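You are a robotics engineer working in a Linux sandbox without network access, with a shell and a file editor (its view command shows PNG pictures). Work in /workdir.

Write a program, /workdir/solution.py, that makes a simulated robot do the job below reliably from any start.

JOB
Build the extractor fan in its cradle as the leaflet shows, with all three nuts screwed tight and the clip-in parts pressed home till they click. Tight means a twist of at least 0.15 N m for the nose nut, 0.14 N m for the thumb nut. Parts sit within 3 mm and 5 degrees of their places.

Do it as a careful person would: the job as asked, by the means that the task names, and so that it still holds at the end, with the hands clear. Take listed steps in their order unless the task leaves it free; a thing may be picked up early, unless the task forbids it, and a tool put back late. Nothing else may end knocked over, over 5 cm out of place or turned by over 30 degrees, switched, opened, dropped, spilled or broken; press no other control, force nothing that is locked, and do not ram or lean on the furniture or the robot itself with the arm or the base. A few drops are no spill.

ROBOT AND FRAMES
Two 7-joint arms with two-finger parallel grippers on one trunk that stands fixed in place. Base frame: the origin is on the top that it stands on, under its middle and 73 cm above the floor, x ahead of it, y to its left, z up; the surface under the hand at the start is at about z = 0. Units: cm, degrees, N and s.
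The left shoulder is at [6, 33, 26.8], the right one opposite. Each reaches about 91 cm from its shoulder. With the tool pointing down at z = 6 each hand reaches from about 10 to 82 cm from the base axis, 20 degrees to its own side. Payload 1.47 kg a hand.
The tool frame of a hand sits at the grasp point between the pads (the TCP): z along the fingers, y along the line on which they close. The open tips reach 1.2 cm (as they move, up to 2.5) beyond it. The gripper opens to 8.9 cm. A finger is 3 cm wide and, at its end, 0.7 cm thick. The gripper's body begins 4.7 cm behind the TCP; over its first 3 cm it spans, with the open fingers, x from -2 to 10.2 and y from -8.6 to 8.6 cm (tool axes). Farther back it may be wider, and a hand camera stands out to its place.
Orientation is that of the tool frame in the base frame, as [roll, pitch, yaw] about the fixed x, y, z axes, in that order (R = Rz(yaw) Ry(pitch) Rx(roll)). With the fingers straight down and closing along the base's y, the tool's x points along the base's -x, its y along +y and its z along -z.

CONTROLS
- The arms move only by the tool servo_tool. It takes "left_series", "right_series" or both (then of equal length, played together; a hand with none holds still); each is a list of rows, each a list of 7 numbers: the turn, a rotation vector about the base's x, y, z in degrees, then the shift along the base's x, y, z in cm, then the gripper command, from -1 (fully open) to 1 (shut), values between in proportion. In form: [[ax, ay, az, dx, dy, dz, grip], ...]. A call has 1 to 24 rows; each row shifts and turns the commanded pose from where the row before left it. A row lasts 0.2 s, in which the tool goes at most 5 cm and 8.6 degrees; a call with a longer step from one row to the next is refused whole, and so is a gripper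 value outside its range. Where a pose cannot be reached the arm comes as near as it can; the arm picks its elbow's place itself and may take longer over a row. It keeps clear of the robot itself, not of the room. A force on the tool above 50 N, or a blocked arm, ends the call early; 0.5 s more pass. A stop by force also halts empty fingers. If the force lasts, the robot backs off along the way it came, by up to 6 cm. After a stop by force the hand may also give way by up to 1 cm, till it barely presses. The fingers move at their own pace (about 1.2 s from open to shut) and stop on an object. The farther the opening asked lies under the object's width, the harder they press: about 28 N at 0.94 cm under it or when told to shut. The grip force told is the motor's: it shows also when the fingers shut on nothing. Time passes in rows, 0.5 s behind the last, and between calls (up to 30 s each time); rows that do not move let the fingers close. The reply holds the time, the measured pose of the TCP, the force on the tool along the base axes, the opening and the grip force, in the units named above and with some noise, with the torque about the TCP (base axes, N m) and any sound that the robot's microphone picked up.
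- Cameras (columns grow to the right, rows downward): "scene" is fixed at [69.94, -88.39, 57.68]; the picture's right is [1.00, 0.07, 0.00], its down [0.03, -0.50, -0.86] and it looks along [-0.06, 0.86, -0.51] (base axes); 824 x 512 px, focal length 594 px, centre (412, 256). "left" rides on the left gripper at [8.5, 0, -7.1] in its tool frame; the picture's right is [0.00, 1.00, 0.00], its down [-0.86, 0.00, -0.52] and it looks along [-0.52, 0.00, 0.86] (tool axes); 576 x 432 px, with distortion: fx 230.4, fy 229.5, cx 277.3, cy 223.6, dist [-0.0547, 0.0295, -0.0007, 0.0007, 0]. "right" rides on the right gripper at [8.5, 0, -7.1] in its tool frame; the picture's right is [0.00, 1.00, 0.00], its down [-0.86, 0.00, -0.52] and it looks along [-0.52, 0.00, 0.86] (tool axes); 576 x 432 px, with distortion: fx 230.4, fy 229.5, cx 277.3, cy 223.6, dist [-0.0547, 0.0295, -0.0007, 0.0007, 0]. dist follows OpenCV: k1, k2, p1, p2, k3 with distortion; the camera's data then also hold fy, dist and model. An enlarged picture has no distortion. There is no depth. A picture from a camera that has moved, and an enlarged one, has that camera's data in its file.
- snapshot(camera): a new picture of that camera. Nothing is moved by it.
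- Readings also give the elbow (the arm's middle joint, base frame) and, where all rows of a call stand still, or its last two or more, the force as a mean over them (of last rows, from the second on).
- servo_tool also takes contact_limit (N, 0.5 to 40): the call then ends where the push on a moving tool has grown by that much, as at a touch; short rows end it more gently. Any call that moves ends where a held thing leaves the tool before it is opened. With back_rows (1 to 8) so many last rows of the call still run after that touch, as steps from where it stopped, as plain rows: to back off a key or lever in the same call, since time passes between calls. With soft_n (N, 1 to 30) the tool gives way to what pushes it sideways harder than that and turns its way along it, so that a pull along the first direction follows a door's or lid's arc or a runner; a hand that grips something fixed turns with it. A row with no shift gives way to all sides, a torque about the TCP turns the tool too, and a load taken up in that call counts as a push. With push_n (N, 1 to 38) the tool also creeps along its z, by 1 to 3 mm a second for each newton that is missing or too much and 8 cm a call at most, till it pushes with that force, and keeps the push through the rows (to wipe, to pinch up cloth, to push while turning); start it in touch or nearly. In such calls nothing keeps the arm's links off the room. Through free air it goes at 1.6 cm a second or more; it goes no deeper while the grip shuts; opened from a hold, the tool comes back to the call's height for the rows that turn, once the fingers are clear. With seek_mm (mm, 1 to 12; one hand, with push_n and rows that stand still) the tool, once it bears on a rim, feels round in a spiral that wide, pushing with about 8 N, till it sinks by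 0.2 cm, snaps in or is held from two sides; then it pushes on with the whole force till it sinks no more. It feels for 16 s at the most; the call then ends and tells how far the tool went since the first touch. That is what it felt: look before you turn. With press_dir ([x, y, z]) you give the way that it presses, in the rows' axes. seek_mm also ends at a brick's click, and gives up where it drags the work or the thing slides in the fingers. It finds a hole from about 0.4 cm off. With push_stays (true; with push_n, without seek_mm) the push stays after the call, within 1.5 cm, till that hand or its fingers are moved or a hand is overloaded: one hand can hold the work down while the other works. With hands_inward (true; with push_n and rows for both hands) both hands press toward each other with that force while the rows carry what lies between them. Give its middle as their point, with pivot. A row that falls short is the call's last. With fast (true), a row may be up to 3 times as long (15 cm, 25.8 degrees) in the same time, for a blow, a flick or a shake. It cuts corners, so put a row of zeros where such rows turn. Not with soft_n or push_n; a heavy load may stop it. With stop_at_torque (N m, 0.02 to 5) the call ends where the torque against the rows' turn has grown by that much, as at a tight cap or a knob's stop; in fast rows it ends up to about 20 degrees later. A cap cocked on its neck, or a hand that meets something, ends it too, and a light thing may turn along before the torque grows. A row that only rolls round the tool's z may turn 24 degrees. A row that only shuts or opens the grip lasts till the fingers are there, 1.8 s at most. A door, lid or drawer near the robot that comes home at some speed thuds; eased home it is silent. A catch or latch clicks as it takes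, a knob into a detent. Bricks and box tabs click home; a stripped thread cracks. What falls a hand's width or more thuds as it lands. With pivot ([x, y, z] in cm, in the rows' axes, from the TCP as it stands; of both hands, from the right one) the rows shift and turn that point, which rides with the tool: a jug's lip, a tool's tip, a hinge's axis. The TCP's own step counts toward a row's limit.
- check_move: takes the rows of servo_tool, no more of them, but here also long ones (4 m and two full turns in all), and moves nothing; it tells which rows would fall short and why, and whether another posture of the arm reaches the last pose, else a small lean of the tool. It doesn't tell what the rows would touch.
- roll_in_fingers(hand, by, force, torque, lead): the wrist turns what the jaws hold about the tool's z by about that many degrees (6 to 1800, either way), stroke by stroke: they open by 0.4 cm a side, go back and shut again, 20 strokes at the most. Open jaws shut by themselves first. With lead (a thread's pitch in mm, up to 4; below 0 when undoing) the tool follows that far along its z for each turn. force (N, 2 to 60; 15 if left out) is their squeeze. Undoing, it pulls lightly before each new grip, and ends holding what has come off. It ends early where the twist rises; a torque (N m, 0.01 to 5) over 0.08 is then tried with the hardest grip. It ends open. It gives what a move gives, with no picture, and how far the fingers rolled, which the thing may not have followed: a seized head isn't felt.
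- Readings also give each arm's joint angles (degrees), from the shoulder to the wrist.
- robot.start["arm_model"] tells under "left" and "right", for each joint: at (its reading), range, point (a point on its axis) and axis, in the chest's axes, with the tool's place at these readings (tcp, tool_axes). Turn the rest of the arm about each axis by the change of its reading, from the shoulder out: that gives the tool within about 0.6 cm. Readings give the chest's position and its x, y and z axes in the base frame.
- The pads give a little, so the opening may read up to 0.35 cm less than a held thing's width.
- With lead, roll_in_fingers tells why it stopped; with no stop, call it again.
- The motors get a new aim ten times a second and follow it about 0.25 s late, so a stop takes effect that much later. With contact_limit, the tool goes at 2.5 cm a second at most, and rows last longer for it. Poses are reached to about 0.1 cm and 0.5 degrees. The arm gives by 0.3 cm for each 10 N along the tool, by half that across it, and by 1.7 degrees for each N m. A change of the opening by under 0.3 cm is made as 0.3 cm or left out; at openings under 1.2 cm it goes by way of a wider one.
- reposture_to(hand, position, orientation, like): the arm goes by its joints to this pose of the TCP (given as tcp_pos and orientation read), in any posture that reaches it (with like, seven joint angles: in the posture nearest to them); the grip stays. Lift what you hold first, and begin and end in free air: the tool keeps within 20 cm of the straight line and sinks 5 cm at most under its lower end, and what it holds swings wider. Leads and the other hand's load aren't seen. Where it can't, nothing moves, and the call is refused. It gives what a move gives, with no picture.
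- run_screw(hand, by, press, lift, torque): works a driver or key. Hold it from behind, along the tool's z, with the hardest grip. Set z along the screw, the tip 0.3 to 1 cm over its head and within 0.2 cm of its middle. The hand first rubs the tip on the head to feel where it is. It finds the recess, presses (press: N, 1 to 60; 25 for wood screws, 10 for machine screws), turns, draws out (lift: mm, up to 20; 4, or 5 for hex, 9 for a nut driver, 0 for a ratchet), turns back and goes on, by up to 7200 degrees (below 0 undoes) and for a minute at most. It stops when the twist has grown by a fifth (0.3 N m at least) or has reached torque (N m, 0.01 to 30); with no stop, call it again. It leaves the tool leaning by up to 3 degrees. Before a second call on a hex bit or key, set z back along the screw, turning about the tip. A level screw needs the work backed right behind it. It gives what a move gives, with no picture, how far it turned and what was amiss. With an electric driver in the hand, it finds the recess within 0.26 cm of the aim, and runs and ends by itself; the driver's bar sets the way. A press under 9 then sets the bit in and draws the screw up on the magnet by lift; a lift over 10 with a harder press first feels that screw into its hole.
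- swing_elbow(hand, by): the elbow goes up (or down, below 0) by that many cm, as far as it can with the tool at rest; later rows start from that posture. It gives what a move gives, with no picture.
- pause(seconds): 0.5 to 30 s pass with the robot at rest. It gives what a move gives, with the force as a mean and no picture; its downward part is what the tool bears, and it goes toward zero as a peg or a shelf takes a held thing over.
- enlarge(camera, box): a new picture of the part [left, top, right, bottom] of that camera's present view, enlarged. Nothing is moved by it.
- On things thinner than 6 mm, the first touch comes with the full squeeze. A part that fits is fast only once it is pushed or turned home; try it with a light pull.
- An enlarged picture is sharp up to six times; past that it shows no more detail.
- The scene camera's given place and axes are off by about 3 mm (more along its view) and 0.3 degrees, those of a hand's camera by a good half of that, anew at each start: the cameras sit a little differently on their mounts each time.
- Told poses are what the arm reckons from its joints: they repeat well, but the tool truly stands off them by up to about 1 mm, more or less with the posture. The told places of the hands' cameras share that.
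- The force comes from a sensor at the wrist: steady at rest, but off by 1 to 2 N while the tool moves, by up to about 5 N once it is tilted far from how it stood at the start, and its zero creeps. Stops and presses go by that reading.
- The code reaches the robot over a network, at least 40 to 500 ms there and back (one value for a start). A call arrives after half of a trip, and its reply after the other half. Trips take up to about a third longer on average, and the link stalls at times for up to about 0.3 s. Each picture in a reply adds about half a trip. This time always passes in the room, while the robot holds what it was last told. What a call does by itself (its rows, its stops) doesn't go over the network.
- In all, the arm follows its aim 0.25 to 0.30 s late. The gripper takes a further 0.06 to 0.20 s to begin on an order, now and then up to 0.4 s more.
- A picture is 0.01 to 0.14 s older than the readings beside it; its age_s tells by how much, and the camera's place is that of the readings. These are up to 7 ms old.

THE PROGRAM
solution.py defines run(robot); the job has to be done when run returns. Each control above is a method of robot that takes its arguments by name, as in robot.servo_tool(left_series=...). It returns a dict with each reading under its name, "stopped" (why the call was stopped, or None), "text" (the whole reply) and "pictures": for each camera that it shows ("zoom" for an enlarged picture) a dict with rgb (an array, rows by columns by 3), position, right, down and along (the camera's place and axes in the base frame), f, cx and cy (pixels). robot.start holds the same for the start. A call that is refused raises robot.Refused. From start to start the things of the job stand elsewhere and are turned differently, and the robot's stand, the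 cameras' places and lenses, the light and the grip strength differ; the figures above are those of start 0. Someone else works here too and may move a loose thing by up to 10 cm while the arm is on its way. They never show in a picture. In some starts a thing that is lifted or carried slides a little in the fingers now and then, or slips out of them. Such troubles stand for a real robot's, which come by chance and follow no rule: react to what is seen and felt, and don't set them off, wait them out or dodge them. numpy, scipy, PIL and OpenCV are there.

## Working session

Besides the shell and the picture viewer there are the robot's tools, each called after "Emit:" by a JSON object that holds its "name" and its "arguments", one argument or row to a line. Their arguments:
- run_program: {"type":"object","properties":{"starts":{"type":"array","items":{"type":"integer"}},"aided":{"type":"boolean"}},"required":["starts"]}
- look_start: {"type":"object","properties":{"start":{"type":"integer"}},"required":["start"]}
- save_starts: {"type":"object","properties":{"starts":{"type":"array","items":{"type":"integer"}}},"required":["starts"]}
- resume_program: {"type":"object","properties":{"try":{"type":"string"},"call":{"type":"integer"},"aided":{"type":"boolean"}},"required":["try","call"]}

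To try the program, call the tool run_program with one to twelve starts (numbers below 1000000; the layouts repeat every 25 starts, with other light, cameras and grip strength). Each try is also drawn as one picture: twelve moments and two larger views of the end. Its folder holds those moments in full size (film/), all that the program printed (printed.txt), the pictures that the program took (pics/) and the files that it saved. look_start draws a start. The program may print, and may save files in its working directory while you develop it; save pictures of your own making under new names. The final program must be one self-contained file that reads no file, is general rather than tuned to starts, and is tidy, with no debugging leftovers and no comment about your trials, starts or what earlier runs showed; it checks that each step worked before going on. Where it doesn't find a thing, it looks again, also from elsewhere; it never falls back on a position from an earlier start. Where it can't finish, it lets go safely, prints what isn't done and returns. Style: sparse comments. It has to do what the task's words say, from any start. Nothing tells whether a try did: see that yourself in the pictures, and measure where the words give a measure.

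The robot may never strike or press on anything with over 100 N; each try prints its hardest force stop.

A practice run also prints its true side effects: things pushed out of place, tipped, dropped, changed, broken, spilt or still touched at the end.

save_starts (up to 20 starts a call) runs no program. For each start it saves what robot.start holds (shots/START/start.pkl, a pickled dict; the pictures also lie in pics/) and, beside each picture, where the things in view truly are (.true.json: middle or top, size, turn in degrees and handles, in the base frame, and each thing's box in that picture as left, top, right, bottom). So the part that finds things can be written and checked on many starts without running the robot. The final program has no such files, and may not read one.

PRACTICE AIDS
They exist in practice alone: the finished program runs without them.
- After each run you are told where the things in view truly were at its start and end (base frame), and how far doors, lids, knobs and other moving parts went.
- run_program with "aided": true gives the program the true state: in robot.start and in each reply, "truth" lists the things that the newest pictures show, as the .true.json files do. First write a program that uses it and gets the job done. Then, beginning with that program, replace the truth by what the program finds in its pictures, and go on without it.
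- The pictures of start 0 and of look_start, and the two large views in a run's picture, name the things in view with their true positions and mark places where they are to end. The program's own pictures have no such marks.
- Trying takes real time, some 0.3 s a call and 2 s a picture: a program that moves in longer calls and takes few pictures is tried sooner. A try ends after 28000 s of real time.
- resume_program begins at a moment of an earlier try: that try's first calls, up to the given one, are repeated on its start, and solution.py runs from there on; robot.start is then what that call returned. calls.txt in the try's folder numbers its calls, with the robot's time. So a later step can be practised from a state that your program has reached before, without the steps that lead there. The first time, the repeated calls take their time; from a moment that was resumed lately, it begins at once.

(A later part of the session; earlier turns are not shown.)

```bash
cd /workdir && cat src/d_bench.py src/b_parts.py
```

```text
# ---------------------------------------------------------------- what lies where

class Thing:
    def __init__(self, kind):
        self.kind, self.pose, self.last_seen = kind, None, None
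        self.loose, self.top_known, self.views = True, False, []

    @property
    def body(self):
        return self.kind.body.at(self.pose)

    @property
    def middle(self):
        return self.pose(self.kind.middle)

    @property
    def flat(self):
        up = np.abs(self.pose.R[2])
        return up.max() > 0.997 or self.kind.round and up[2] < 0.07

    def forget(self):
        self.last_seen = self.middle if self.pose else self.last_seen
        self.pose, self.top_known, self.views = None, False, []


def centred(kind, middle, R):
    return Pose(middle - R @ kind.middle, R)


def flipped(kind, pose):
    return centred(kind, pose(kind.middle), pose.R @ turn(Y, 180))


def nearest(views, point):
    return sorted((view for view in views if view.shows(point)), key=lambda view: length(view.cam.p - point))[:3]


class Bench:
    CELL = 0.25
    MAP = np.stack(np.meshgrid(np.arange(16, 80, CELL), np.arange(-64, 50, CELL), 0.0, indexing='ij'), -1)[:, :, 0]

    def __init__(self):
        self.housing, self.mat = Thing(HOUSING), Thing(MAT)
        self.things = [Thing(kind) for kind in KIT]
        self.clutter = Blocks()

    def bodies(self, *without):
        known = [t.body for t in [self.housing] + self.things if t.pose and t not in without]
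        return sum(known, CRADLE.at(self.housing.pose) if self.housing.pose else Blocks())

    def base(self, seat):
        return next((t for t in self.things if t.kind is seat.base), self.housing)

    def around(self, thing, pose):
        others = self.bodies(thing)
        return others[others.distance(pose(thing.kind.middle)) < thing.kind.radius + 12]

    def obstacles(self, *without):
        table = Blocks.spanning((-50, 150, -150, 150, -50, self.mat.pose.p[2] - MAT_HEIGHT))
        return self.bodies(*without) + self.clutter + self.mat.body + table

    def off_mat(self, points):
        """How far points lie beyond the mat's edges, along its x and y; below 0 within."""
        return np.abs(self.mat.pose.local(points))[..., :2] - MAT.body.half[0, :2]

    def ground(self, points, margin=0.0):
        return self.mat.pose.p[2] - MAT_HEIGHT * (self.off_mat(points).max(-1) > margin)

    def lowered(self, kind, pose):
        points = kind.shape.underside(pose)
        return pose.shifted((self.ground(points) - points[:, 2]).max() * Z)

    def levelled(self, kind, pose, lean=20):
        """The nearest pose that lies flat on the mat or the table, if this one nearly does."""
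        up, middle = pose.R[2], pose(kind.middle)
        face = np.round(up / np.abs(up).max() * 0.51) if kind.spin or abs(up[2]) > 0.7 else unit(up * [1, 1, 0])
        flat = centred(kind, middle, turn(unit(np.cross(pose.R @ face, Z)), angle(up, face)) @ pose.R)
        drop = self.ground(middle, 0.3) - kind.shape.underside(flat)[:, 2].min()
        return flat.shifted(drop * Z) if abs(drop) < 0.6 and angle(up, face) < lean else None

    def refit(self, thing, pose, views, reaches=(0.5, 0.3, 0.2, 0.12, 0.08)):
        """Fits a loose thing, as lying flat where the pictures allow that."""
        kind, others, lying = thing.kind, self.around(thing, pose), belief([1, 1, 0.03], [0.1, 0.1, 20])
        if kind in LONG and abs(pose.R[2, 1]) < 0.5:
            pose, _ = best(fit(kind.shape, pose.shifted(k * pose.R[:, 1]), views, (0.5, 0.3, 0.15), lying, others)
                           for k in (0, -0.9, 0.9, -1.8, 1.8))
        free, match = fit(kind.shape, pose, views, reaches, belief([1, 1, 0.3], [10, 10, 20]), others)
        flat, flat_match = best(fit(kind.shape, flat, views, reaches, lying, others)
                                for flat in (self.levelled(kind, pose), self.levelled(kind, free)) if flat)
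        if flat:
            propped = (np.abs(self.off_mat(flat(kind.middle)).max()) < kind.radius
                       or kind.body.at(flat).clearance(others) < 0.1)
            if flat_match > (0.92 if propped else 0.75) * match:
                return flat, flat_match
        return free, match

    def tone_map(self, tone, views, height, known):
        points = self.MAP + np.asarray(height)[..., None] * Z
        total, count = np.zeros((2,) + points.shape[:2], np.float32)
        for view in views:
            seen = view.unexplained(points, known)
            if seen.any():
                part = np.ix_(seen.any(1), seen.any(0))
                total[part] += view.tone(tone, points[part]) * seen[part]
                count += seen
        return (total + 0.003) / (count + 0.01)

    def outlines(self, tones, body, yaws, margin=3):
        """How well the body's outline from above, at the best of these turns, fits a patch at each place of the map."""
        n = int(length(body.corners[:, :2]).max() / self.CELL) + margin + 2
        grid = np.stack(np.meshgrid(*[np.arange(-n, n + 1) * self.CELL] * 2, -20.0, indexing='ij'), -1)[:, :, 0]
        scores = []
        for yaw in yaws:
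            inside = body.around(yaw).hide(1e5 * Z, grid).astype(np.float32)
            ring = cv2.dilate(inside, np.ones((2 * margin + 1,) * 2)) - inside
            scores.append(cv2.filter2D(tones, -1, inside / inside.sum() - ring / ring.sum()))
        return np.max(scores, 0), yaws[np.argmax(scores, 0)]

    def candidates(self, kind, rest, views, known, floor, most):
        """Places and turns at which the kind, lying so on the floor, fits a patch of its tone."""
        body = kind.body.at(centred(kind, 0 * Z, rest))
        rise = -body.corners[:, 2].min()
        level = floor + rise + (body[:1].corners[:, 2].max() if kind.radius > 6.2 else 0.3 * min(rise, 1.5))
        tones = self.tone_map(kind.tone, views, level, known)
        if kind is MOTOR:
            tones = np.maximum(tones, self.tone_map('orange', views, level, known))
        period = (kind.spin or 1) if abs(rest[2, 2]) > 0.5 else 180 if kind in MARKED + LONG else 360
        yaws = np.arange(0, period, np.clip(40 / kind.radius, 5, 22.5))
        score, yaw = self.outlines(tones, body, yaws)
        for _ in range(most):
            i = np.unravel_index(score.argmax(), score.shape)
            if score[i] < 0.15:
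                return
            yield score[i], self.MAP[i] + (floor + rise + 0 * score)[i] * Z, yaw[i], yaws
            score[length(self.MAP - self.MAP[i]) < min(kind.radius, 2.5)] = 0

    def find_clutter(self, views):
        """The leaflet, a board that leans back from the front of its foot, and the cloth beside it."""
        table, known = self.mat.pose.p[2] - MAT_HEIGHT, self.bodies()
        near = self.mat.pose.local(self.MAP)[..., 0] < -MAT.body.half[0, 0] - 0.5
        foot = Blocks.spanning((-6, 0, -21, 21, 0, 1))
        score, yaw = self.outlines(self.tone_map('grey', views, table, known) * near, foot, np.arange(-16, 17.0), 4)
        i = np.unravel_index(score.argmax(), score.shape)
        board = Blocks.spanning((-1, 0, -21.3, 21.3, 0, 30.3), (-10, 0, -21.3, 21.3, 0, 20))
        self.clutter = board.at(Pose(self.MAP[i] + table * Z, turn(Z, yaw[i])) * Pose([-0.3, 0, 0.4], turn(Y, -30)))
        cloth = ((self.tone_map('yellow', views, table + 1, known) > 0.45) & near).astype(np.uint8)
        cloth = cv2.morphologyEx(cv2.morphologyEx(cloth, cv2.MORPH_CLOSE, np.ones((3, 3))), cv2.MORPH_OPEN, np.ones((13, 13)))
        x, y, _ = self.MAP[cloth > 0].T
        for row in np.unique(x // 2):
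            band = y[x // 2 == row]
            self.clutter += Blocks.spanning((2 * row, 2 * row + 2, band.min(), band.max(), table, table + 4.5))

    def find_housing(self, views):
        results = []
        for _, middle, yaw, _ in self.candidates(HOUSING, UPRIGHT, views, Blocks(), PLATE_HEIGHT - 5.8, 4):
            for back in (0, 180):
                pose = slide(HOUSING.shape, centred(HOUSING, middle, turn(Z, yaw + back)), views, 2.5)
                results.append(fit(HOUSING.shape, pose, views, (0.8, 0.6, 0.4, 0.3), belief([2, 2, 0.05], [0.3, 0.3, 5])))
        return best(results)

    def guesses(self, kind, rest, middle, yaw, yaws):
        """Poses to start a fit from: flat, and leaning where the mat's edge is near."""
        if kind.radius > 8 or kind is SLAT:
            yaws = [yaw, yaw + 90][:1 + (kind is FRAME)]
        poses = [centred(kind, middle, turn(Z, a) @ rest) for a in yaws]
        beyond = self.off_mat(middle)
        if -1 < beyond.max() < kind.radius:
            side = beyond.argmax()
            out = self.mat.pose.R[:, side] * np.sign(self.mat.pose.local(middle)[side])
            for pose in list(poses):
                own = [way for way in np.r_[pose.R.T, -pose.R.T] if 0.6 < way @ out < 0.97 and 0 < kind.spin]
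                poses += [self.lowered(kind, centred(kind, middle, turn(np.cross(Z, way), lean) @ pose.R))
                          for way in [out] + own for lean in ((12,) if kind.spin % 90 or kind.radius > 6 else (15, 30, 45))]
        return poses

    def likeliest(self, thing, poses, views, reach):
        kind, others = thing.kind, self.around(thing, poses[0])
        poses = [slide(kind.shape, pose, views, reach, others) for pose in poses]
        for reaches, keep in (((0.4, 0.3), 6), ((0.3, 0.2), 2)):
            fits = [fit(kind.shape, pose, views, reaches, belief([1, 1, 0.2], [5, 5, 15]), others) for pose in poses]
            poses = [pose for pose, _ in sorted(fits, key=lambda f: -f[1])[:keep]]
        return best(self.refit(thing, pose, views, (0.3, 0.2, 0.15, 0.1)) for pose in poses)

    def search(self, thing, views, rests):
        """The pose in which the pictures show this thing best, with a score from 0 to 1."""
        kind, known, results = thing.kind, self.bodies(thing) + self.clutter[:1], []
        for rest in rests:
            for tone, middle, yaw, yaws in self.candidates(kind, rest, views, known, self.ground(self.MAP), 3):
                near = nearest(views, middle)
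                pose, match = self.likeliest(thing, self.guesses(kind, rest, middle, yaw, yaws), near, min(kind.radius / 2, 2))
                while 0.4 < match < 0.78:
                    shaken = [centred(kind, pose(kind.middle), turn(axis, 12) @ pose.R) for axis in np.r_[EYE, -EYE]]
                    other, better = self.likeliest(thing, shaken, near, 0.6)
                    if better < match + 0.02:
                        break
                    pose, match = other, better
                results.append((pose, match * min(1, 0.6 + tone) * (1 if rest is rests[0] or kind is SLAT else 0.88)))
                note('   ', kind.name, round(float(tone), 2), round(match, 2), show(pose), level=2)  # dev
                if results[-1][1] > 0.8:
                    return results[-1]
        return best(results)


# ---------------------------------------------------------------- the kit, as the leaflet shows it

UPRIGHT, ON_SIDE, ON_END, UPTURNED = EYE, turn(X, 90), turn(Y, 90), turn(X, 180)


class Kind:
    """A part's model. Its origin is the middle of its underside.

    spin: the turn about z that leaves it alike (0: round). handles: (span, axes that the jaws may close along).
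    tips: how high over its underside the fingertips are when it is fitted. rests: how it may lie, likeliest first.
    """

    def __init__(self, name, tone, shape, body, spin, tips=0.0, handles=None, rests=(UPRIGHT, ON_SIDE, UPTURNED)):
        self.name, self.tone, self.shape, self.body = name, tone, shape, body
        self.spin, self.tips, self.rests = spin, tips, rests
        self.round = spin not in (90, 180, 360)
        self.handles = [(Blocks.spanning(s), axes) for s, axes in handles] if handles else [(body[:1], (0, 1, 2))]
        self.middle = np.average(body.mid, 0, body.half.prod(1))
        self.radius = length(body.corners - self.middle).max()


def span(hx, hy, z0, z1, x=0.0, y=0.0):
    return x - hx, x + hx, y - hy, y + hy, z0, z1


def blade(k):
    u, r = np.linspace(-1, 1, 8), np.linspace(1.9, 4.6, 8)
    for u, r in ((u, 4.6 + 0 * u), (0 * r - 1, r), (0 * r + 1, r)):
        a = np.radians(k * 360 / 7 + 17.5 * u - 1.75 * (4.6 - r))
        yield np.c_[r * np.cos(a), r * np.sin(a), 0.85 + 0.63 * u]


def nut(name, tone, r, top):
    shape = Shape(rod(r, 0, 1.55, bevel=0.12), rod(0.6 * r, 1.55, top, edges=False), rod(0.3, 0, 1, cut=True))
    return Kind(name, tone, shape, Blocks.disc(r, 0, top), 0, 0.3, [(span(r, r, 0, 1.55), (0, 1))])


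def module(name, tone, hx, hy, top):
    return Kind(name, tone, Shape(box(hx, hy, 0, top, bevel=0.08)), Blocks.spanning(span(hx, hy, 0, top)), 180, 1.05,
                rests=(ON_SIDE, UPRIGHT, ON_END))


STUDS = [(-6.95, 6.95), (6.95, -6.95)]
NOTCHES = [-5.0, -2.5, 0.0, 2.5, 5.0]
BOARD = -10.59
PLATE_HEIGHT, MAT_HEIGHT = 7.1, 1.2
PITCH, TIGHT = 0.1, 0.25

HOUSING = Kind('housing', 'white', Shape(
    box(10.5, 8, -0.3, 0, x=-2.5, edges=False), rod(5.3, -5.8, 0, edges=False), rod(5, -5.8, 0, cut=True),
    box(1.95, 7.6, 0, 1, x=BOARD, bevel=0.03), box(0.86, 1.56, 0.2, 1, BOARD, -4.6, cut=True),
    box(0.66, 1.86, 0.2, 1, BOARD, 4.4, cut=True), rod(0.95, 0.2, 1, BOARD, cut=True),
    box(2.21, 2.21, -5.5, -3.8, bevel=0.03), box(1.85, 1.85, -5.2, -3.8, cut=True),
    *[rod(0.21, 0, 5.43, x, y, bevel=0.05) for x, y in STUDS], step=0.3,
    wires=[np.linspace([x, -7.4, 0], [x, 7.4, 0], 30) for x in (-13, 8)]
    + [np.linspace([-12.4, y, 0], [7.4, y, 0], 40) for y in (-7.97, 7.97)]),
    Blocks.spanning((5, 8, -8, 8, -0.3, 0), (-13, -8, -8, 8, -0.3, 0), span(1.95, 7.6, 0, 1, BOARD),
                    *[span(0.21, 0.21, 0, 5.43, x, y) for x, y in STUDS])
    + Blocks.spanning((5, 8, -8, 8, -0.3, 0)).around(90, 180, 270)
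    + Blocks.spanning((5, 5.9, -2.4, 2.4, -5.8, 0)).around(*range(0, 360, 45)), 360, rests=(UPRIGHT,))
CRADLE = Blocks.spanning((-13.9, 9, 6.5, 9.1, -5.9, -0.3), (-13.9, 9, 8.1, 9.1, -5.9, 0.05),
                         (-13.9, 9, -9.1, -6.5, -5.9, -0.3), (-13.9, 9, -9.1, -8.1, -5.9, 0.05))
MAT = Kind('mat', 'mat', Shape(box(15.8, 42.5, -1.2, 0), step=0.8), Blocks.spanning(span(15.8, 42.5, -1.2, 0)), 180)
MAT_UNDER_HOUSING = Pose([-2, 0, MAT_HEIGHT - PLATE_HEIGHT])

MOTOR = Kind('motor', 'dark', Shape(
    box(1.78, 1.78, 0, 2.8, bevel=0.05), rod(1.55, 2.8, 2.87, bevel=0.03), rod(0.62, 2.87, 3.7, bevel=0.05),
    rod(0.29, 3.7, 7.4, bevel=0.05)),
    Blocks.spanning(span(1.8, 1.8, 0, 2.8), span(0.6, 0.6, 2.8, 3.7), span(0.3, 0.3, 3.7, 7.4)), 90, 1.7,
    [(span(1.8, 1.8, 0, 2.8), (0, 1))], rests=(UPRIGHT, ON_SIDE))
HOOD = Kind('hood', 'dark', Shape(
    box(2.19, 2.19, 0, 2, bevel=0.05), box(1.85, 1.85, 0, 1.6, cut=True), rod(0.8, 1.6, 2, cut=True)),
    Blocks.spanning(span(2.2, 2.2, 0, 2)), 90, 0.4)
IMPELLER = Kind('impeller', 'orange', Shape(
    rod(1.61, 0, 2.8, bevel=0.05), rod(0.33, 0, 2.8, cut=True), wires=[w for k in range(7) for w in blade(k)]),
    Blocks.disc(1.6, 0, 2.8) + Blocks.disc(4.6, 0.1, 1.55), 360 / 7, 1.8,
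    [(span(1.65, 1.65, 1.55, 2.8), (0, 1))], rests=(UPRIGHT,))
NOSE_NUT = nut('nose nut', 'dark', 1.37, 1.9)
THUMB_NUT = nut('thumb nut', 'chrome', 1.02, 1.8)
TIMER = module('timer module', 'blue', 1.8, 0.6, 2.5)
TERMINAL = module('terminal block', 'green', 1.5, 0.8, 2.2)
CAPACITOR = Kind('capacitor', 'yellow', Shape(rod(0.905, 0.12, 2.4), rod(0.785, 0, 2.52)),
                 Blocks.disc(0.9, 0, 2.5), 0, 1.05, [(span(0.9, 0.9, 0, 2.5), (0, 1, 2))], rests=(ON_SIDE, UPRIGHT))
COVER = Kind('wiring cover', 'white', Shape(
    box(2.34, 8, 0, 3.6, bevel=0.03, corner=0.3), box(2, 7.65, 0, 3, cut=True), rod(0.52, 3, 3.6, cut=True), step=0.3),
    Blocks.spanning(span(2.35, 8, 0, 3.6)), 180, 1.2, [(span(2.35, 2, 0, 3.6, y=y), (0, 2)) for y in (0, -5.7, 5.7)],
    rests=(UPRIGHT, ON_END, UPTURNED))
FRAME = Kind('front frame', 'white', Shape(
    box(8.02, 8.02, 0, 4.4, bevel=0.03, corner=0.5), box(6.2, 5.8, 0, 4.4, cut=True),
    *[box(0.49, 6.55, 3.7, 4.4, x, cut=True) for x in NOTCHES], *[rod(0.29, 0, 4.4, x, y, cut=True) for x, y in STUDS],
    step=0.3),
    Blocks.spanning(span(0.9, 8, 0, 4.4, x=7.1), span(8, 1.1, 0, 4.4, y=6.9)).around(0, 180), 180, 1.6,
    [(span(0.9, 2, 0, 4.4, x=s * 7.1), (0,)) for s in (-1, 1)] + [(span(2, 1.1, 0, 4.4, y=s * 6.9), (1,)) for s in (-1, 1)],
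    rests=(UPRIGHT,))
LENS = Kind('pilot lens', 'red', Shape(rod(0.8, 0.45, 1.36), rod(0.51, 1.36, 1.65), rod(0.47, 0, 0.45), step=0.12),
            Blocks.disc(0.8, 0.45, 1.65) + Blocks.spanning(span(0.45, 0.45, 0, 0.45)), 0, 0.6,
            [(span(0.8, 0.8, 0.45, 1.4), (0, 1))])
SLAT = Kind('slat', 'white', Shape(box(0.45, 6.49, 0, 1.59, bevel=0.05), step=0.3),
            Blocks.spanning(span(0.45, 6.5, 0, 1.6)), 180, 0.9, [(span(0.45, 2, 0, 1.6), (0, 2))], rests=(UPRIGHT, ON_END))
KIT = [FRAME, COVER, *[SLAT] * 5, IMPELLER, HOOD, NOSE_NUT, MOTOR, THUMB_NUT, THUMB_NUT, TERMINAL, CAPACITOR, TIMER, LENS]
MARKED, LONG, SQUAT = (TIMER, TERMINAL, CAPACITOR), (SLAT, COVER), (NOSE_NUT, THUMB_NUT, LENS)


class Seat:
    """A part's place in the frame of its base. It meets the base at the height entry over that, and is free at clear."""

    def __init__(self, kind, fix, at, entry, clear=None, yaw=0, base=HOUSING):
        self.kind, self.fix, self.base = kind, fix, base
        self.pose, self.entry, self.clear = Pose(at, turn(Z, yaw)), entry, clear or entry


SEATS = [
    Seat(MOTOR, 'set', (0, 0, -5.2), 1.4, 5.2),
    Seat(HOOD, 'click', (0, 0, -3.8), 1.4, 6.0),
    Seat(IMPELLER, 'set', (0, 0, -1.6), 3.8),
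    Seat(NOSE_NUT, 'screw', (0, 0, 1.2), 1.1),
    Seat(TIMER, 'click', (BOARD, 4.4, 0.2), 0.8, yaw=90),
    Seat(CAPACITOR, 'click', (BOARD, 0, 0.2), 0.8),
    Seat(TERMINAL, 'click', (BOARD, -4.6, 0.2), 0.8, yaw=90),
    Seat(COVER, 'click', (BOARD, 0, 0), 1.0, 2.8),
    Seat(FRAME, 'set', (0, 0, 0), 5.4),
    *[Seat(THUMB_NUT, 'screw', (x, y, 4.4), 1.2) for x, y in STUDS],
    Seat(LENS, 'click', (0, 0, 3.15), 0.45, base=COVER),
    *[Seat(SLAT, 'click', (x, 0, 3.7), 0.7, base=FRAME) for x in NOTCHES],
]
```

```bash
cd /workdir && cat src/e_arm.py src/f_job.py src/z_dev.txt
```

```text
# ---------------------------------------------------------------- the arms

class Trouble(Exception):
    """A step didn't go as expected; the job looks again and tries anew."""


class Link:
    """The robot, its latest readings, and a count of the clicks that it has heard."""

    def __init__(self, robot):
        self.robot, self.reply, self.clicks = robot, robot.start, 0

    def call(self, name, **arguments):
        try:
            self.reply = {**self.reply, **getattr(self.robot, name)(**arguments)}
        except self.robot.Refused as reason:
            raise Trouble(f'{name} was refused: {reason}') from None
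        heard = [line for line in self.reply['text'].splitlines() if line.startswith('heard')]
        self.clicks += any('snap' in line or 'click' in line for line in heard)
        note_call(name, arguments, self.reply, heard)  # dev
        return self.reply


def tip_reach(gap):
    return np.sqrt(5.5 ** 2 - (gap / 2 - 0.93) ** 2) - 3.03


def fingers(gap):
    g, tip = gap / 2, tip_reach(gap)
    return Blocks.spanning((-1.55, 1.55, g, g + 0.65, tip - 3.9, tip), (-0.8, 0.8, g, g + 1.15, tip - 3.9, tip - 1.3),
                           (-1.55, 1.55, g, g + 1.6, tip - 5.3, tip - 3.9),
                           (-1.5, 1.5, g, g + 3.4, tip - 8, tip - 5.3)).around(0, 180)


PALM = Blocks.spanning((-2.3, 2.3, -5.5, 5.5, -8, -4.5), (-4.2, 4.2, -5.5, 5.5, -18, -7.5), (-8, -4, -4, 4, -16, -8.6),
                       (2, 11.2, -3.2, 3.2, -11, -5.1), (-5.5, 5.5, -5.5, 5.5, -30, -18))
STILL = np.zeros(6)


class Arm:
    def __init__(self, link, side):
        self.link, self.side, self.sign = link, side, 1 if side == 'left' else -1
        start = link.robot.start
        model, chest = start['arm_model'][side], np.array(start['chest position'])
        self.home, self.axes = np.array(model['at']), unit(np.array(model['axis']))
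        self.pivots = np.array(model['point']) + chest
        self.zero = Pose(model['tcp'] + chest, Rotation.from_matrix(np.transpose(model['tool_axes'])).as_matrix())
        self.shoulder = self.pivots[0]
        self.offset, self.skew, self.unloaded = np.zeros(3), Pose(), np.zeros(3)
        self.lens = View(start['pictures'][side])
        self.mount = self.pose.inv() * self.lens.cam
        self.command, self.clutter, self.solved = -1.0, Blocks(), {}
        self.held = self.grasp = None

    def read(self, key):
        return np.array(self.link.reply[f'{self.side}_{key}'], float)

    @property
    def pose(self):
        R = Rotation.from_euler('xyz', self.read('orientation'), degrees=True).as_matrix()
        return Pose(self.read('tcp_pos') + self.offset, R)

    @property
    def gap(self):
        return float(self.read('finger_gap'))

    @property
    def force(self):
        return self.read('ft_force') - self.unloaded

    def tare(self):
        self.unloaded = self.read('ft_force')

    @property
    def holds(self):
        return abs(self.gap + 0.1 - self.grasp.width) < 0.35

    @property
    def carried(self):
        """The pose of the part in the jaws."""
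        return self.pose * self.grasp.hold.inv()

    def forward(self, q):
        """The tool's pose, and each joint's place and axis."""
        R, p, pivots, axes = EYE, 0, [], []
        for pivot, axis, spin in zip(self.pivots, self.axes,
                                     Rotation.from_rotvec(self.axes * np.radians(q - self.home)[:, None]).as_matrix()):
            pivots.append(R @ pivot + p)
            axes.append(R @ axis)
            R = R @ spin
            p = pivots[-1] - R @ pivot
        return Pose(p, R) * self.zero, np.array(pivots), np.array(axes)

    def solve(self, pose):
        """Joint angles with the elbow up, or None where the pose is not within easy reach."""
        key = np.round(np.r_[pose.p, 20 * pose.R.ravel()], 1).tobytes()
        if key not in self.solved:
            found = []
            for swivel in (0, -15, -30):
                if found and found[-1][1] > 1.2 or (q := self.posture(pose, swivel)) is None:
                    break
                found.append((q, self.shoulder_room(q)))
            q, room = best(found)
            self.solved[key] = q if room > 0.2 else None
        return self.solved[key]

    def posture(self, pose, swivel):
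        wrist = pose([0, 0, -24.5]) - self.shoulder
        if length(wrist) > 73:
            return None
        bearing = -self.sign * np.degrees(np.arctan2(wrist[1], wrist[0]))
        q = np.array([bearing, 15, swivel, 95, 0, 70, wrap(bearing - 180 + self.sign * Pose(R=pose.R @ DOWN).yaw)])
        free = [0, 1, 3, 4, 5, 6]
        for _ in range(16):
            now, pivots, axes = self.forward(q)
            error = now.step_to(pose) / [30, 30, 30, 1, 1, 1]
            if np.abs(error).max() < 1e-3:
                q[6] = wrap(q[6])
                easy = 34 < q[3] < 167 and abs(q[4]) < 110 and 15 < q[5] < 160 and abs(q[6]) < 150 and abs(q[1]) < 100
                return q if easy else None
            J = np.c_[np.cross(axes, now.p - pivots) / 30, axes].T[:, free]
            step = np.degrees(np.linalg.solve(J.T @ J + 1e-3 * np.eye(6), J.T @ error))
            q[free] += step * min(1, 25 / np.abs(step).max())
        return None

    def mind(self, clutter):
        self.clutter, self.solved = clutter, {}

    def shoulder_room(self, q):
        """How far the upper arm, which bulges inward at the shoulder, stays from the clutter."""
        _, pivots, axes = self.forward(q)
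        along, inward = unit(pivots[2] - pivots[1]), -self.sign * axes[1]
        core = [pivots[1] + a * along + b * inward for a, b in product(range(0, 17, 2), (0, 4.5, 8.5))]
        return self.clutter.distance(np.array(core)).min(initial=99) - 4.5

    def forearm(self, q):
        elbow, wrist = self.forward(q)[1][3:5]
        along = unit(wrist - elbow)
        across = unit(np.cross(along, Z))
        return Blocks((elbow + wrist) / 2, [length(wrist - elbow) / 2 + 5, 6, 6], [along, across, np.cross(along, across)])

    def servo(self, rows, **options):
        """Plays rows of (turn, shift); tells whether they ran to their end."""
        rows = [[float(v) for v in row] + [self.command] for row in rows]
        for i in range(0, len(rows), 24):
            if self.link.call('servo_tool', **{f'{self.side}_series': rows[i:i + 24]}, **options)['stopped']:
                return False
        return True

    def move(self, pose, step=3.0, **options):
        shift, rotation = pose.p - self.pose.p, np.degrees(turn_between(self.pose.R, pose.R))
        n = int(np.ceil(max(length(shift) / step, length(rotation) / 7, 1e-6)))
        return self.servo([np.r_[rotation, shift] / n] * n, **options)

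    def shift(self, by, step=3.0, **options):
        return self.move(self.pose.shifted(by), step, **options)

    def withdraw(self, pose):
        """Backs out of a contact, which the robot may take for a loss of what it held and stop at."""
        any(self.move(pose, 1.5) for _ in range(3))

    def settle(self, pose):
        for _ in range(5):
            error = self.pose.step_to(pose)
            if length(error[:2]) < 0.035 and abs(error[2]) < 0.08 and np.degrees(length(error[3:])) < 0.3:
                return
            self.move(pose, contact_limit=8)

    def swing(self, pose, q, splits=2):
        """Goes by the joints, in shorter legs where the robot finds no way for the whole."""
        angles = Rotation.from_matrix(pose.R).as_euler('xyz', degrees=True)
        try:
            return not self.link.call('reposture_to', hand=self.side, position=(pose.p - self.offset).tolist(),
                                      orientation=angles.tolist(), like=q.tolist())['stopped']
        except Trouble:
            note('refused', show(pose), sys.exc_info()[1])  # dev
            if not splits:
                raise
        middle = (self.read('joint angles') + q) / 2
        return self.swing(self.forward(middle)[0], middle, splits - 1) and self.swing(pose, q, splits - 1)

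    def set_gap(self, gap):
        self.command = float(np.clip(1 - gap / 4.44, -1, 1))
        self.servo([STILL])

    def look(self, points, margin=0.5):
        """An enlarged picture that holds these points."""
        self.lens.cam, size = self.pose * self.mount, self.lens.size
        points = np.atleast_2d(points)
        uv = self.lens.project(points)
        pad = margin * self.lens.f[0] / max(self.lens.cam.local(points)[:, 2].min(), 5)
        low, high = np.clip(uv.min(0) - pad, 0, size), np.clip(uv.max(0) + pad, 0, size)
        half = size / 2 * np.clip(((high - low) / size).max(), 1 / 6, 1)
        middle = np.clip((low + high) / 2, half, size - half)
        frame = [int(round(v)) for v in np.r_[middle - half, middle + half]]
        picture = self.link.call('enlarge', camera=self.side, box=frame)['pictures']['zoom']
        view = View(picture, (fingers(self.gap) + PALM[:1]).at(self.pose))
        view.cam = (view.cam * self.skew).shifted(self.offset)
        return view

    def viewpoints(self, target, eye):
        """Tool poses that put the camera at the eye with the target in free view, the most upright first."""
        sight, poses = unit(target - eye), []
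        for yaw, slant in product(range(0, 360, 20), (12, 25)):
            y = unit(np.cross(sight, turn(Z, yaw) @ X))
            z = turn(y, slant) @ sight
            R = np.c_[np.cross(y, z), y, z]
            cost = angle(z, -Z) + slant + 12 * abs(y[0]) + 0.06 * abs(wrap(yaw))
            poses.append((cost, Pose(eye - R @ self.mount.p, R)))
        return [pose for _, pose in sorted(poses, key=lambda c: c[0])]


# ---------------------------------------------------------------- getting about and looking

def square(middle, hx, hy):
    return middle + CORNERS[::2] * [hx, hy, 0]


class Worker:
    def __init__(self, robot):
        self.link, self.bench = Link(robot), Bench()
        self.arms = [Arm(self.link, side) for side in ('left', 'right')]

    def other(self, arm):
        return self.arms[arm is self.arms[0]]

    def arms_for(self, point):
        return sorted(self.arms, key=lambda arm: length(point - arm.shoulder))

    def hand(self, arm):
        """The hand with what it holds, in the tool's frame."""
        blocks = fingers(arm.gap) + PALM
        return blocks + arm.held.kind.body.at(arm.grasp.hold.inv()) if arm.held else blocks

    def reachable(self, arm, pose, height):
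        """The pose raised to a height, and drawn toward the shoulder as far as that needs."""
        inward = unit((arm.shoulder - pose.p) * [1, 1, 0])
        raised = (pose.shifted(max(height - pose.p[2], 0) * Z + k * inward) for k in range(0, 14, 2))
        return next((p for p in raised if arm.solve(p) is not None), None)

    def travel(self, arm, goal):
        """From free air to free air, as low as the way allows."""
        if goal is None or arm.solve(goal) is None:
            raise Trouble(f'the {arm.side} arm does not reach that far')
        obstacles, hand, now = self.bench.obstacles(arm.held), self.hand(arm), arm.pose

        def room(poses):
            return min(hand.at(pose).clearance(obstacles, 3.0) for pose in poses)

        def line(a, b):
            return [a.nudged(a.step_to(b) * k) for k in np.linspace(0, 1, 8)]
        joints, enough = arm.read('joint angles'), min(2.5, room([now, goal])) * 0.7 - 0.05
        change = np.abs(joints - arm.solve(goal))
        if length(goal.p - now.p) < 15 and change.max() < 35 and change[2] < 12 and room(line(now, goal)) >= enough:
            arrived = arm.move(goal)
        else:
            for height in (0, 12, 16, 20, 24, 28, 33, 38):
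                a = now if now.p[2] >= height else self.reachable(arm, now, height) or now.shifted((height - now.p[2]) * Z)
                b = goal if goal.p[2] > height - 0.5 else self.reachable(arm, goal, height) or goal
                first = joints if a is now or arm.solve(a) is None else arm.solve(a)
                if room(arm.forward(q)[0] for q in np.linspace(first, arm.solve(b), 20)) > 2.5:
                    break
            over = self.reachable(arm, goal, goal.p[2] + 5) or goal
            descent = [pose for pose in (over, goal) if pose.p[2] < b.p[2] - 0.1]
            arrived = (a is now or arm.move(a)) and arm.swing(b, arm.solve(b)) and all(map(arm.move, descent))
        if not arrived or length(arm.pose.p - goal.p) > 1:
            raise Trouble(f'the {arm.side} arm was stopped on its way')

    def park(self, arm):
        rest = Pose([34, 50 * arm.sign, 34], turn(Z, 130 * arm.sign) @ DOWN)
        if length(arm.pose.p - rest.p) > 3:
            self.travel(arm, rest)

    def go(self, arm, goal):
        self.park(self.other(arm))
        self.travel(arm, goal)

    def view_from(self, eye, points, margin):
        target = np.atleast_2d(points).mean(0)
        obstacles = self.bench.obstacles()
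        for spin, nearer in product((0, 30, -30, 60, -60), (0, 0.15, 0.3)):
            for arm in self.arms_for(target):
                place = target + turn(Z, spin) @ (eye - target)
                for pose in arm.viewpoints(target, place + nearer * (arm.shoulder - place) * [1, 1, 0]):
                    q = arm.solve(pose)
                    if q is not None and (self.hand(arm).at(pose) + arm.forearm(q)).clearance(obstacles, 3) > 2.5:
                        self.go(arm, pose)
                        return arm.look(points, margin)
        raise Trouble('no place to look from')

    def find_station(self):
        """Finds the housing, and sets each hand's camera and reckoning by it."""
        bench, views = self.bench, [View(self.link.robot.start['pictures'][arm.side]) for arm in self.arms]
        pose, match = bench.find_housing(views)
        for arm, yaw in product(self.arms, (90, 180)):
            if match < 0.5:
                above = Pose([45, 12 * arm.sign, 36], turn(Z, yaw * arm.sign) @ DOWN)
                arm.swing(above, arm.solve(above))
                pose, match = bench.find_housing([View(self.link.call('snapshot', camera=arm.side)['pictures'][arm.side])])
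        if match < 0.5:
            raise Trouble('the housing is not to be seen')
        bench.housing.pose, bench.mat.pose = pose, pose * MAT_UNDER_HOUSING
        found = []
        for arm in self.arms:
            views = []
            for yaw, lean, distance in ((45, 0, 30), (110, 0, 19.5), (160, 15, 30), (270, -10, 30)):
                R = turn(Z, arm.sign * yaw) @ turn(Y, lean) @ DOWN
                eye = pose([-2.5, 0, 0]) - distance * R @ turn(Y, -20) @ Z
                self.go(arm, self.reachable(arm, Pose(eye - R @ arm.mount.p, R), 0))
                views.append(arm.look(pose(square(-2.5 * X, 10.5, 8))))
            seen, arm.skew = fit_camera(pose, views, Blocks())
            if fit(HOUSING.shape, seen, views, [0.08], belief(0.01, 0.01))[1] < 0.6:
                raise Trouble('the pictures of the housing disagree')
            found.append(seen)
        pose = found[0].nudged(found[0].step_to(found[1]) / 2)
        bench.housing.pose = Pose(pose.p, turn(Z, pose.yaw))
        bench.mat.pose = bench.housing.pose * MAT_UNDER_HOUSING
        for arm, seen in zip(self.arms, found):
            arm.offset = pose.p - seen.p

    def scan(self, middle, turned=0):
        """Two pictures of a patch of the bench, from different sides."""
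        ways = [turn(Z, turned) @ [k * 10, k * 4, 0] + 35 * Z for k in (1, -1)]
        return [self.view_from(middle + way, square(middle, 12.5, 17), margin=0) for way in ways]

    def cells(self):
        return [self.bench.mat.pose([x, y, 0]) for x, y in ((-13, -31), (10, -31), (10, 0), (-13, 0), (-13, 31), (10, 31))]


# ---- dev hooks
import pickle, time, sys, os, json
np.set_printoptions(precision=2, suppress=True, linewidth=170)
CFG = json.load(open('/workdir/dev/cfg.json')) if os.path.exists('/workdir/dev/cfg.json') else {}
def show(p): return f"{np.round(p.p,2)} {np.round(Rotation.from_matrix(p.R).as_euler('xyz',degrees=True),1)}"
LOG = open('log.txt', 'w'); CALLS = [0]; KEPT = [0]
def note(*a, level=1):
    if level <= 1: print(*a, file=LOG, flush=True)
def note_call(name, arguments, reply, heard):
    CALLS[0] += 1
    s = reply.get('stopped')
    if s and name != 'enlarge' and 'as much as was asked' not in s and 'amount asked' not in s: note('    stopped:', name, s[:130])
    if heard: note('   ', heard)
def held_step(a, b, tool):
    g = a.local(tool([0, 0, 1.8]))
    return f"{np.round((b(g)-a(g))@tool.R,2)} {np.round(np.degrees(turn_between(a.R,b.R))@tool.R,1)}"
def keep(view, what, kind, pose, others=Blocks()):
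    im = view.image.astype(np.uint8)[:, :, ::-1].copy()
    P, N, d, _, w = view.edges(kind.shape, pose, 0.08, others)
    for p, ww in zip(view.project(P), w):
        cv2.circle(im, (int(round(p[0]*16)), int(round(p[1]*16))), 20, (0, 255, 0) if ww > 0.4 else (0, 0, 255), -1, cv2.LINE_AA, 4)
    KEPT[0] += 1; cv2.imwrite(f'k{KEPT[0]:03d}_{what}_{kind.name.split()[-1]}.jpg', im, [1, 80])
    LOG.write(f'  [k{KEPT[0]}]\n') if CFG.get('marks') else 0
def pack(v): return dict(rgb=v.image.astype(np.uint8), position=v.cam.p, right=v.cam.R[:,0], down=v.cam.R[:,1], along=v.cam.R[:,2], f=v.f[0], fy=v.f[1], cx=v.centre[0]+.5, cy=v.centre[1]+.5, hand=(v.hand.mid, v.hand.half, v.hand.axes))
def checkpoint(b):
    P = lambda p: p and (p.p, p.R)
    B = lambda k: (k.mid, k.half, k.axes)
    start = b.link.robot.start
    state = dict(n=SEATS.index(b.todo[0]), calls=CALLS[0], housing=P(b.bench.housing.pose), clutter=B(b.bench.clutter),
                 things=[(P(t.pose), t.loose, t.top_known) for t in b.bench.things],
                 arms=[(a.offset, P(a.skew), a.command) for a in b.arms],
                 start=FIRST[0] or {k: v for k, v in start.items()})
    pickle.dump(state, open(f"ck{state['n']:02d}.pkl", 'wb'))
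    note(f"== step {state['n']} {b.todo[0].kind.name} call {CALLS[0]} t={b.link.reply['time_s']:.0f}")
    if state['n'] >= CFG.get('stop', 99): raise Trouble('dev stop')
FIRST = [None]
_Builder = Builder
def Builder(robot):
    return _Builder(robot) if robot.start['time_s'] < 1 else robot
def resumed(b):
    if isinstance(b, _Builder):
        if 'only' in CFG: b.todo = [SEATS[i] for i in CFG['only']]
        return b
    robot = b; state = pickle.load(open(CFG['resume'], 'rb'))
    class Proxy:
        start = state['start']
        def __getattr__(self, k): return getattr(robot, k)
    b = _Builder(Proxy()); FIRST[0] = state['start']; CALLS[0] = state['calls']
    b.link.reply = {**state['start'], **robot.start}
    b.link.call('pause', seconds=0.5)
    b.bench.housing.pose = Pose(*state['housing']); b.bench.mat.pose = b.bench.housing.pose * MAT_UNDER_HOUSING
    b.bench.clutter = Blocks(*state['clutter'])
    for t, (p, loose, top) in zip(b.bench.things, state['things']): t.pose, t.loose, t.top_known = p and Pose(*p), loose, top
    for a, (o, s, c) in zip(b.arms, state['arms']): a.offset, a.skew, a.command = o, Pose(*s), c
    for a in b.arms: a.mind(b.bench.clutter)
    b.planner = Planner(b.bench, b.arms); b.todo = [SEATS[i] for i in CFG.get('only', range(len(SEATS))) if i >= state['n']]
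    return b
```

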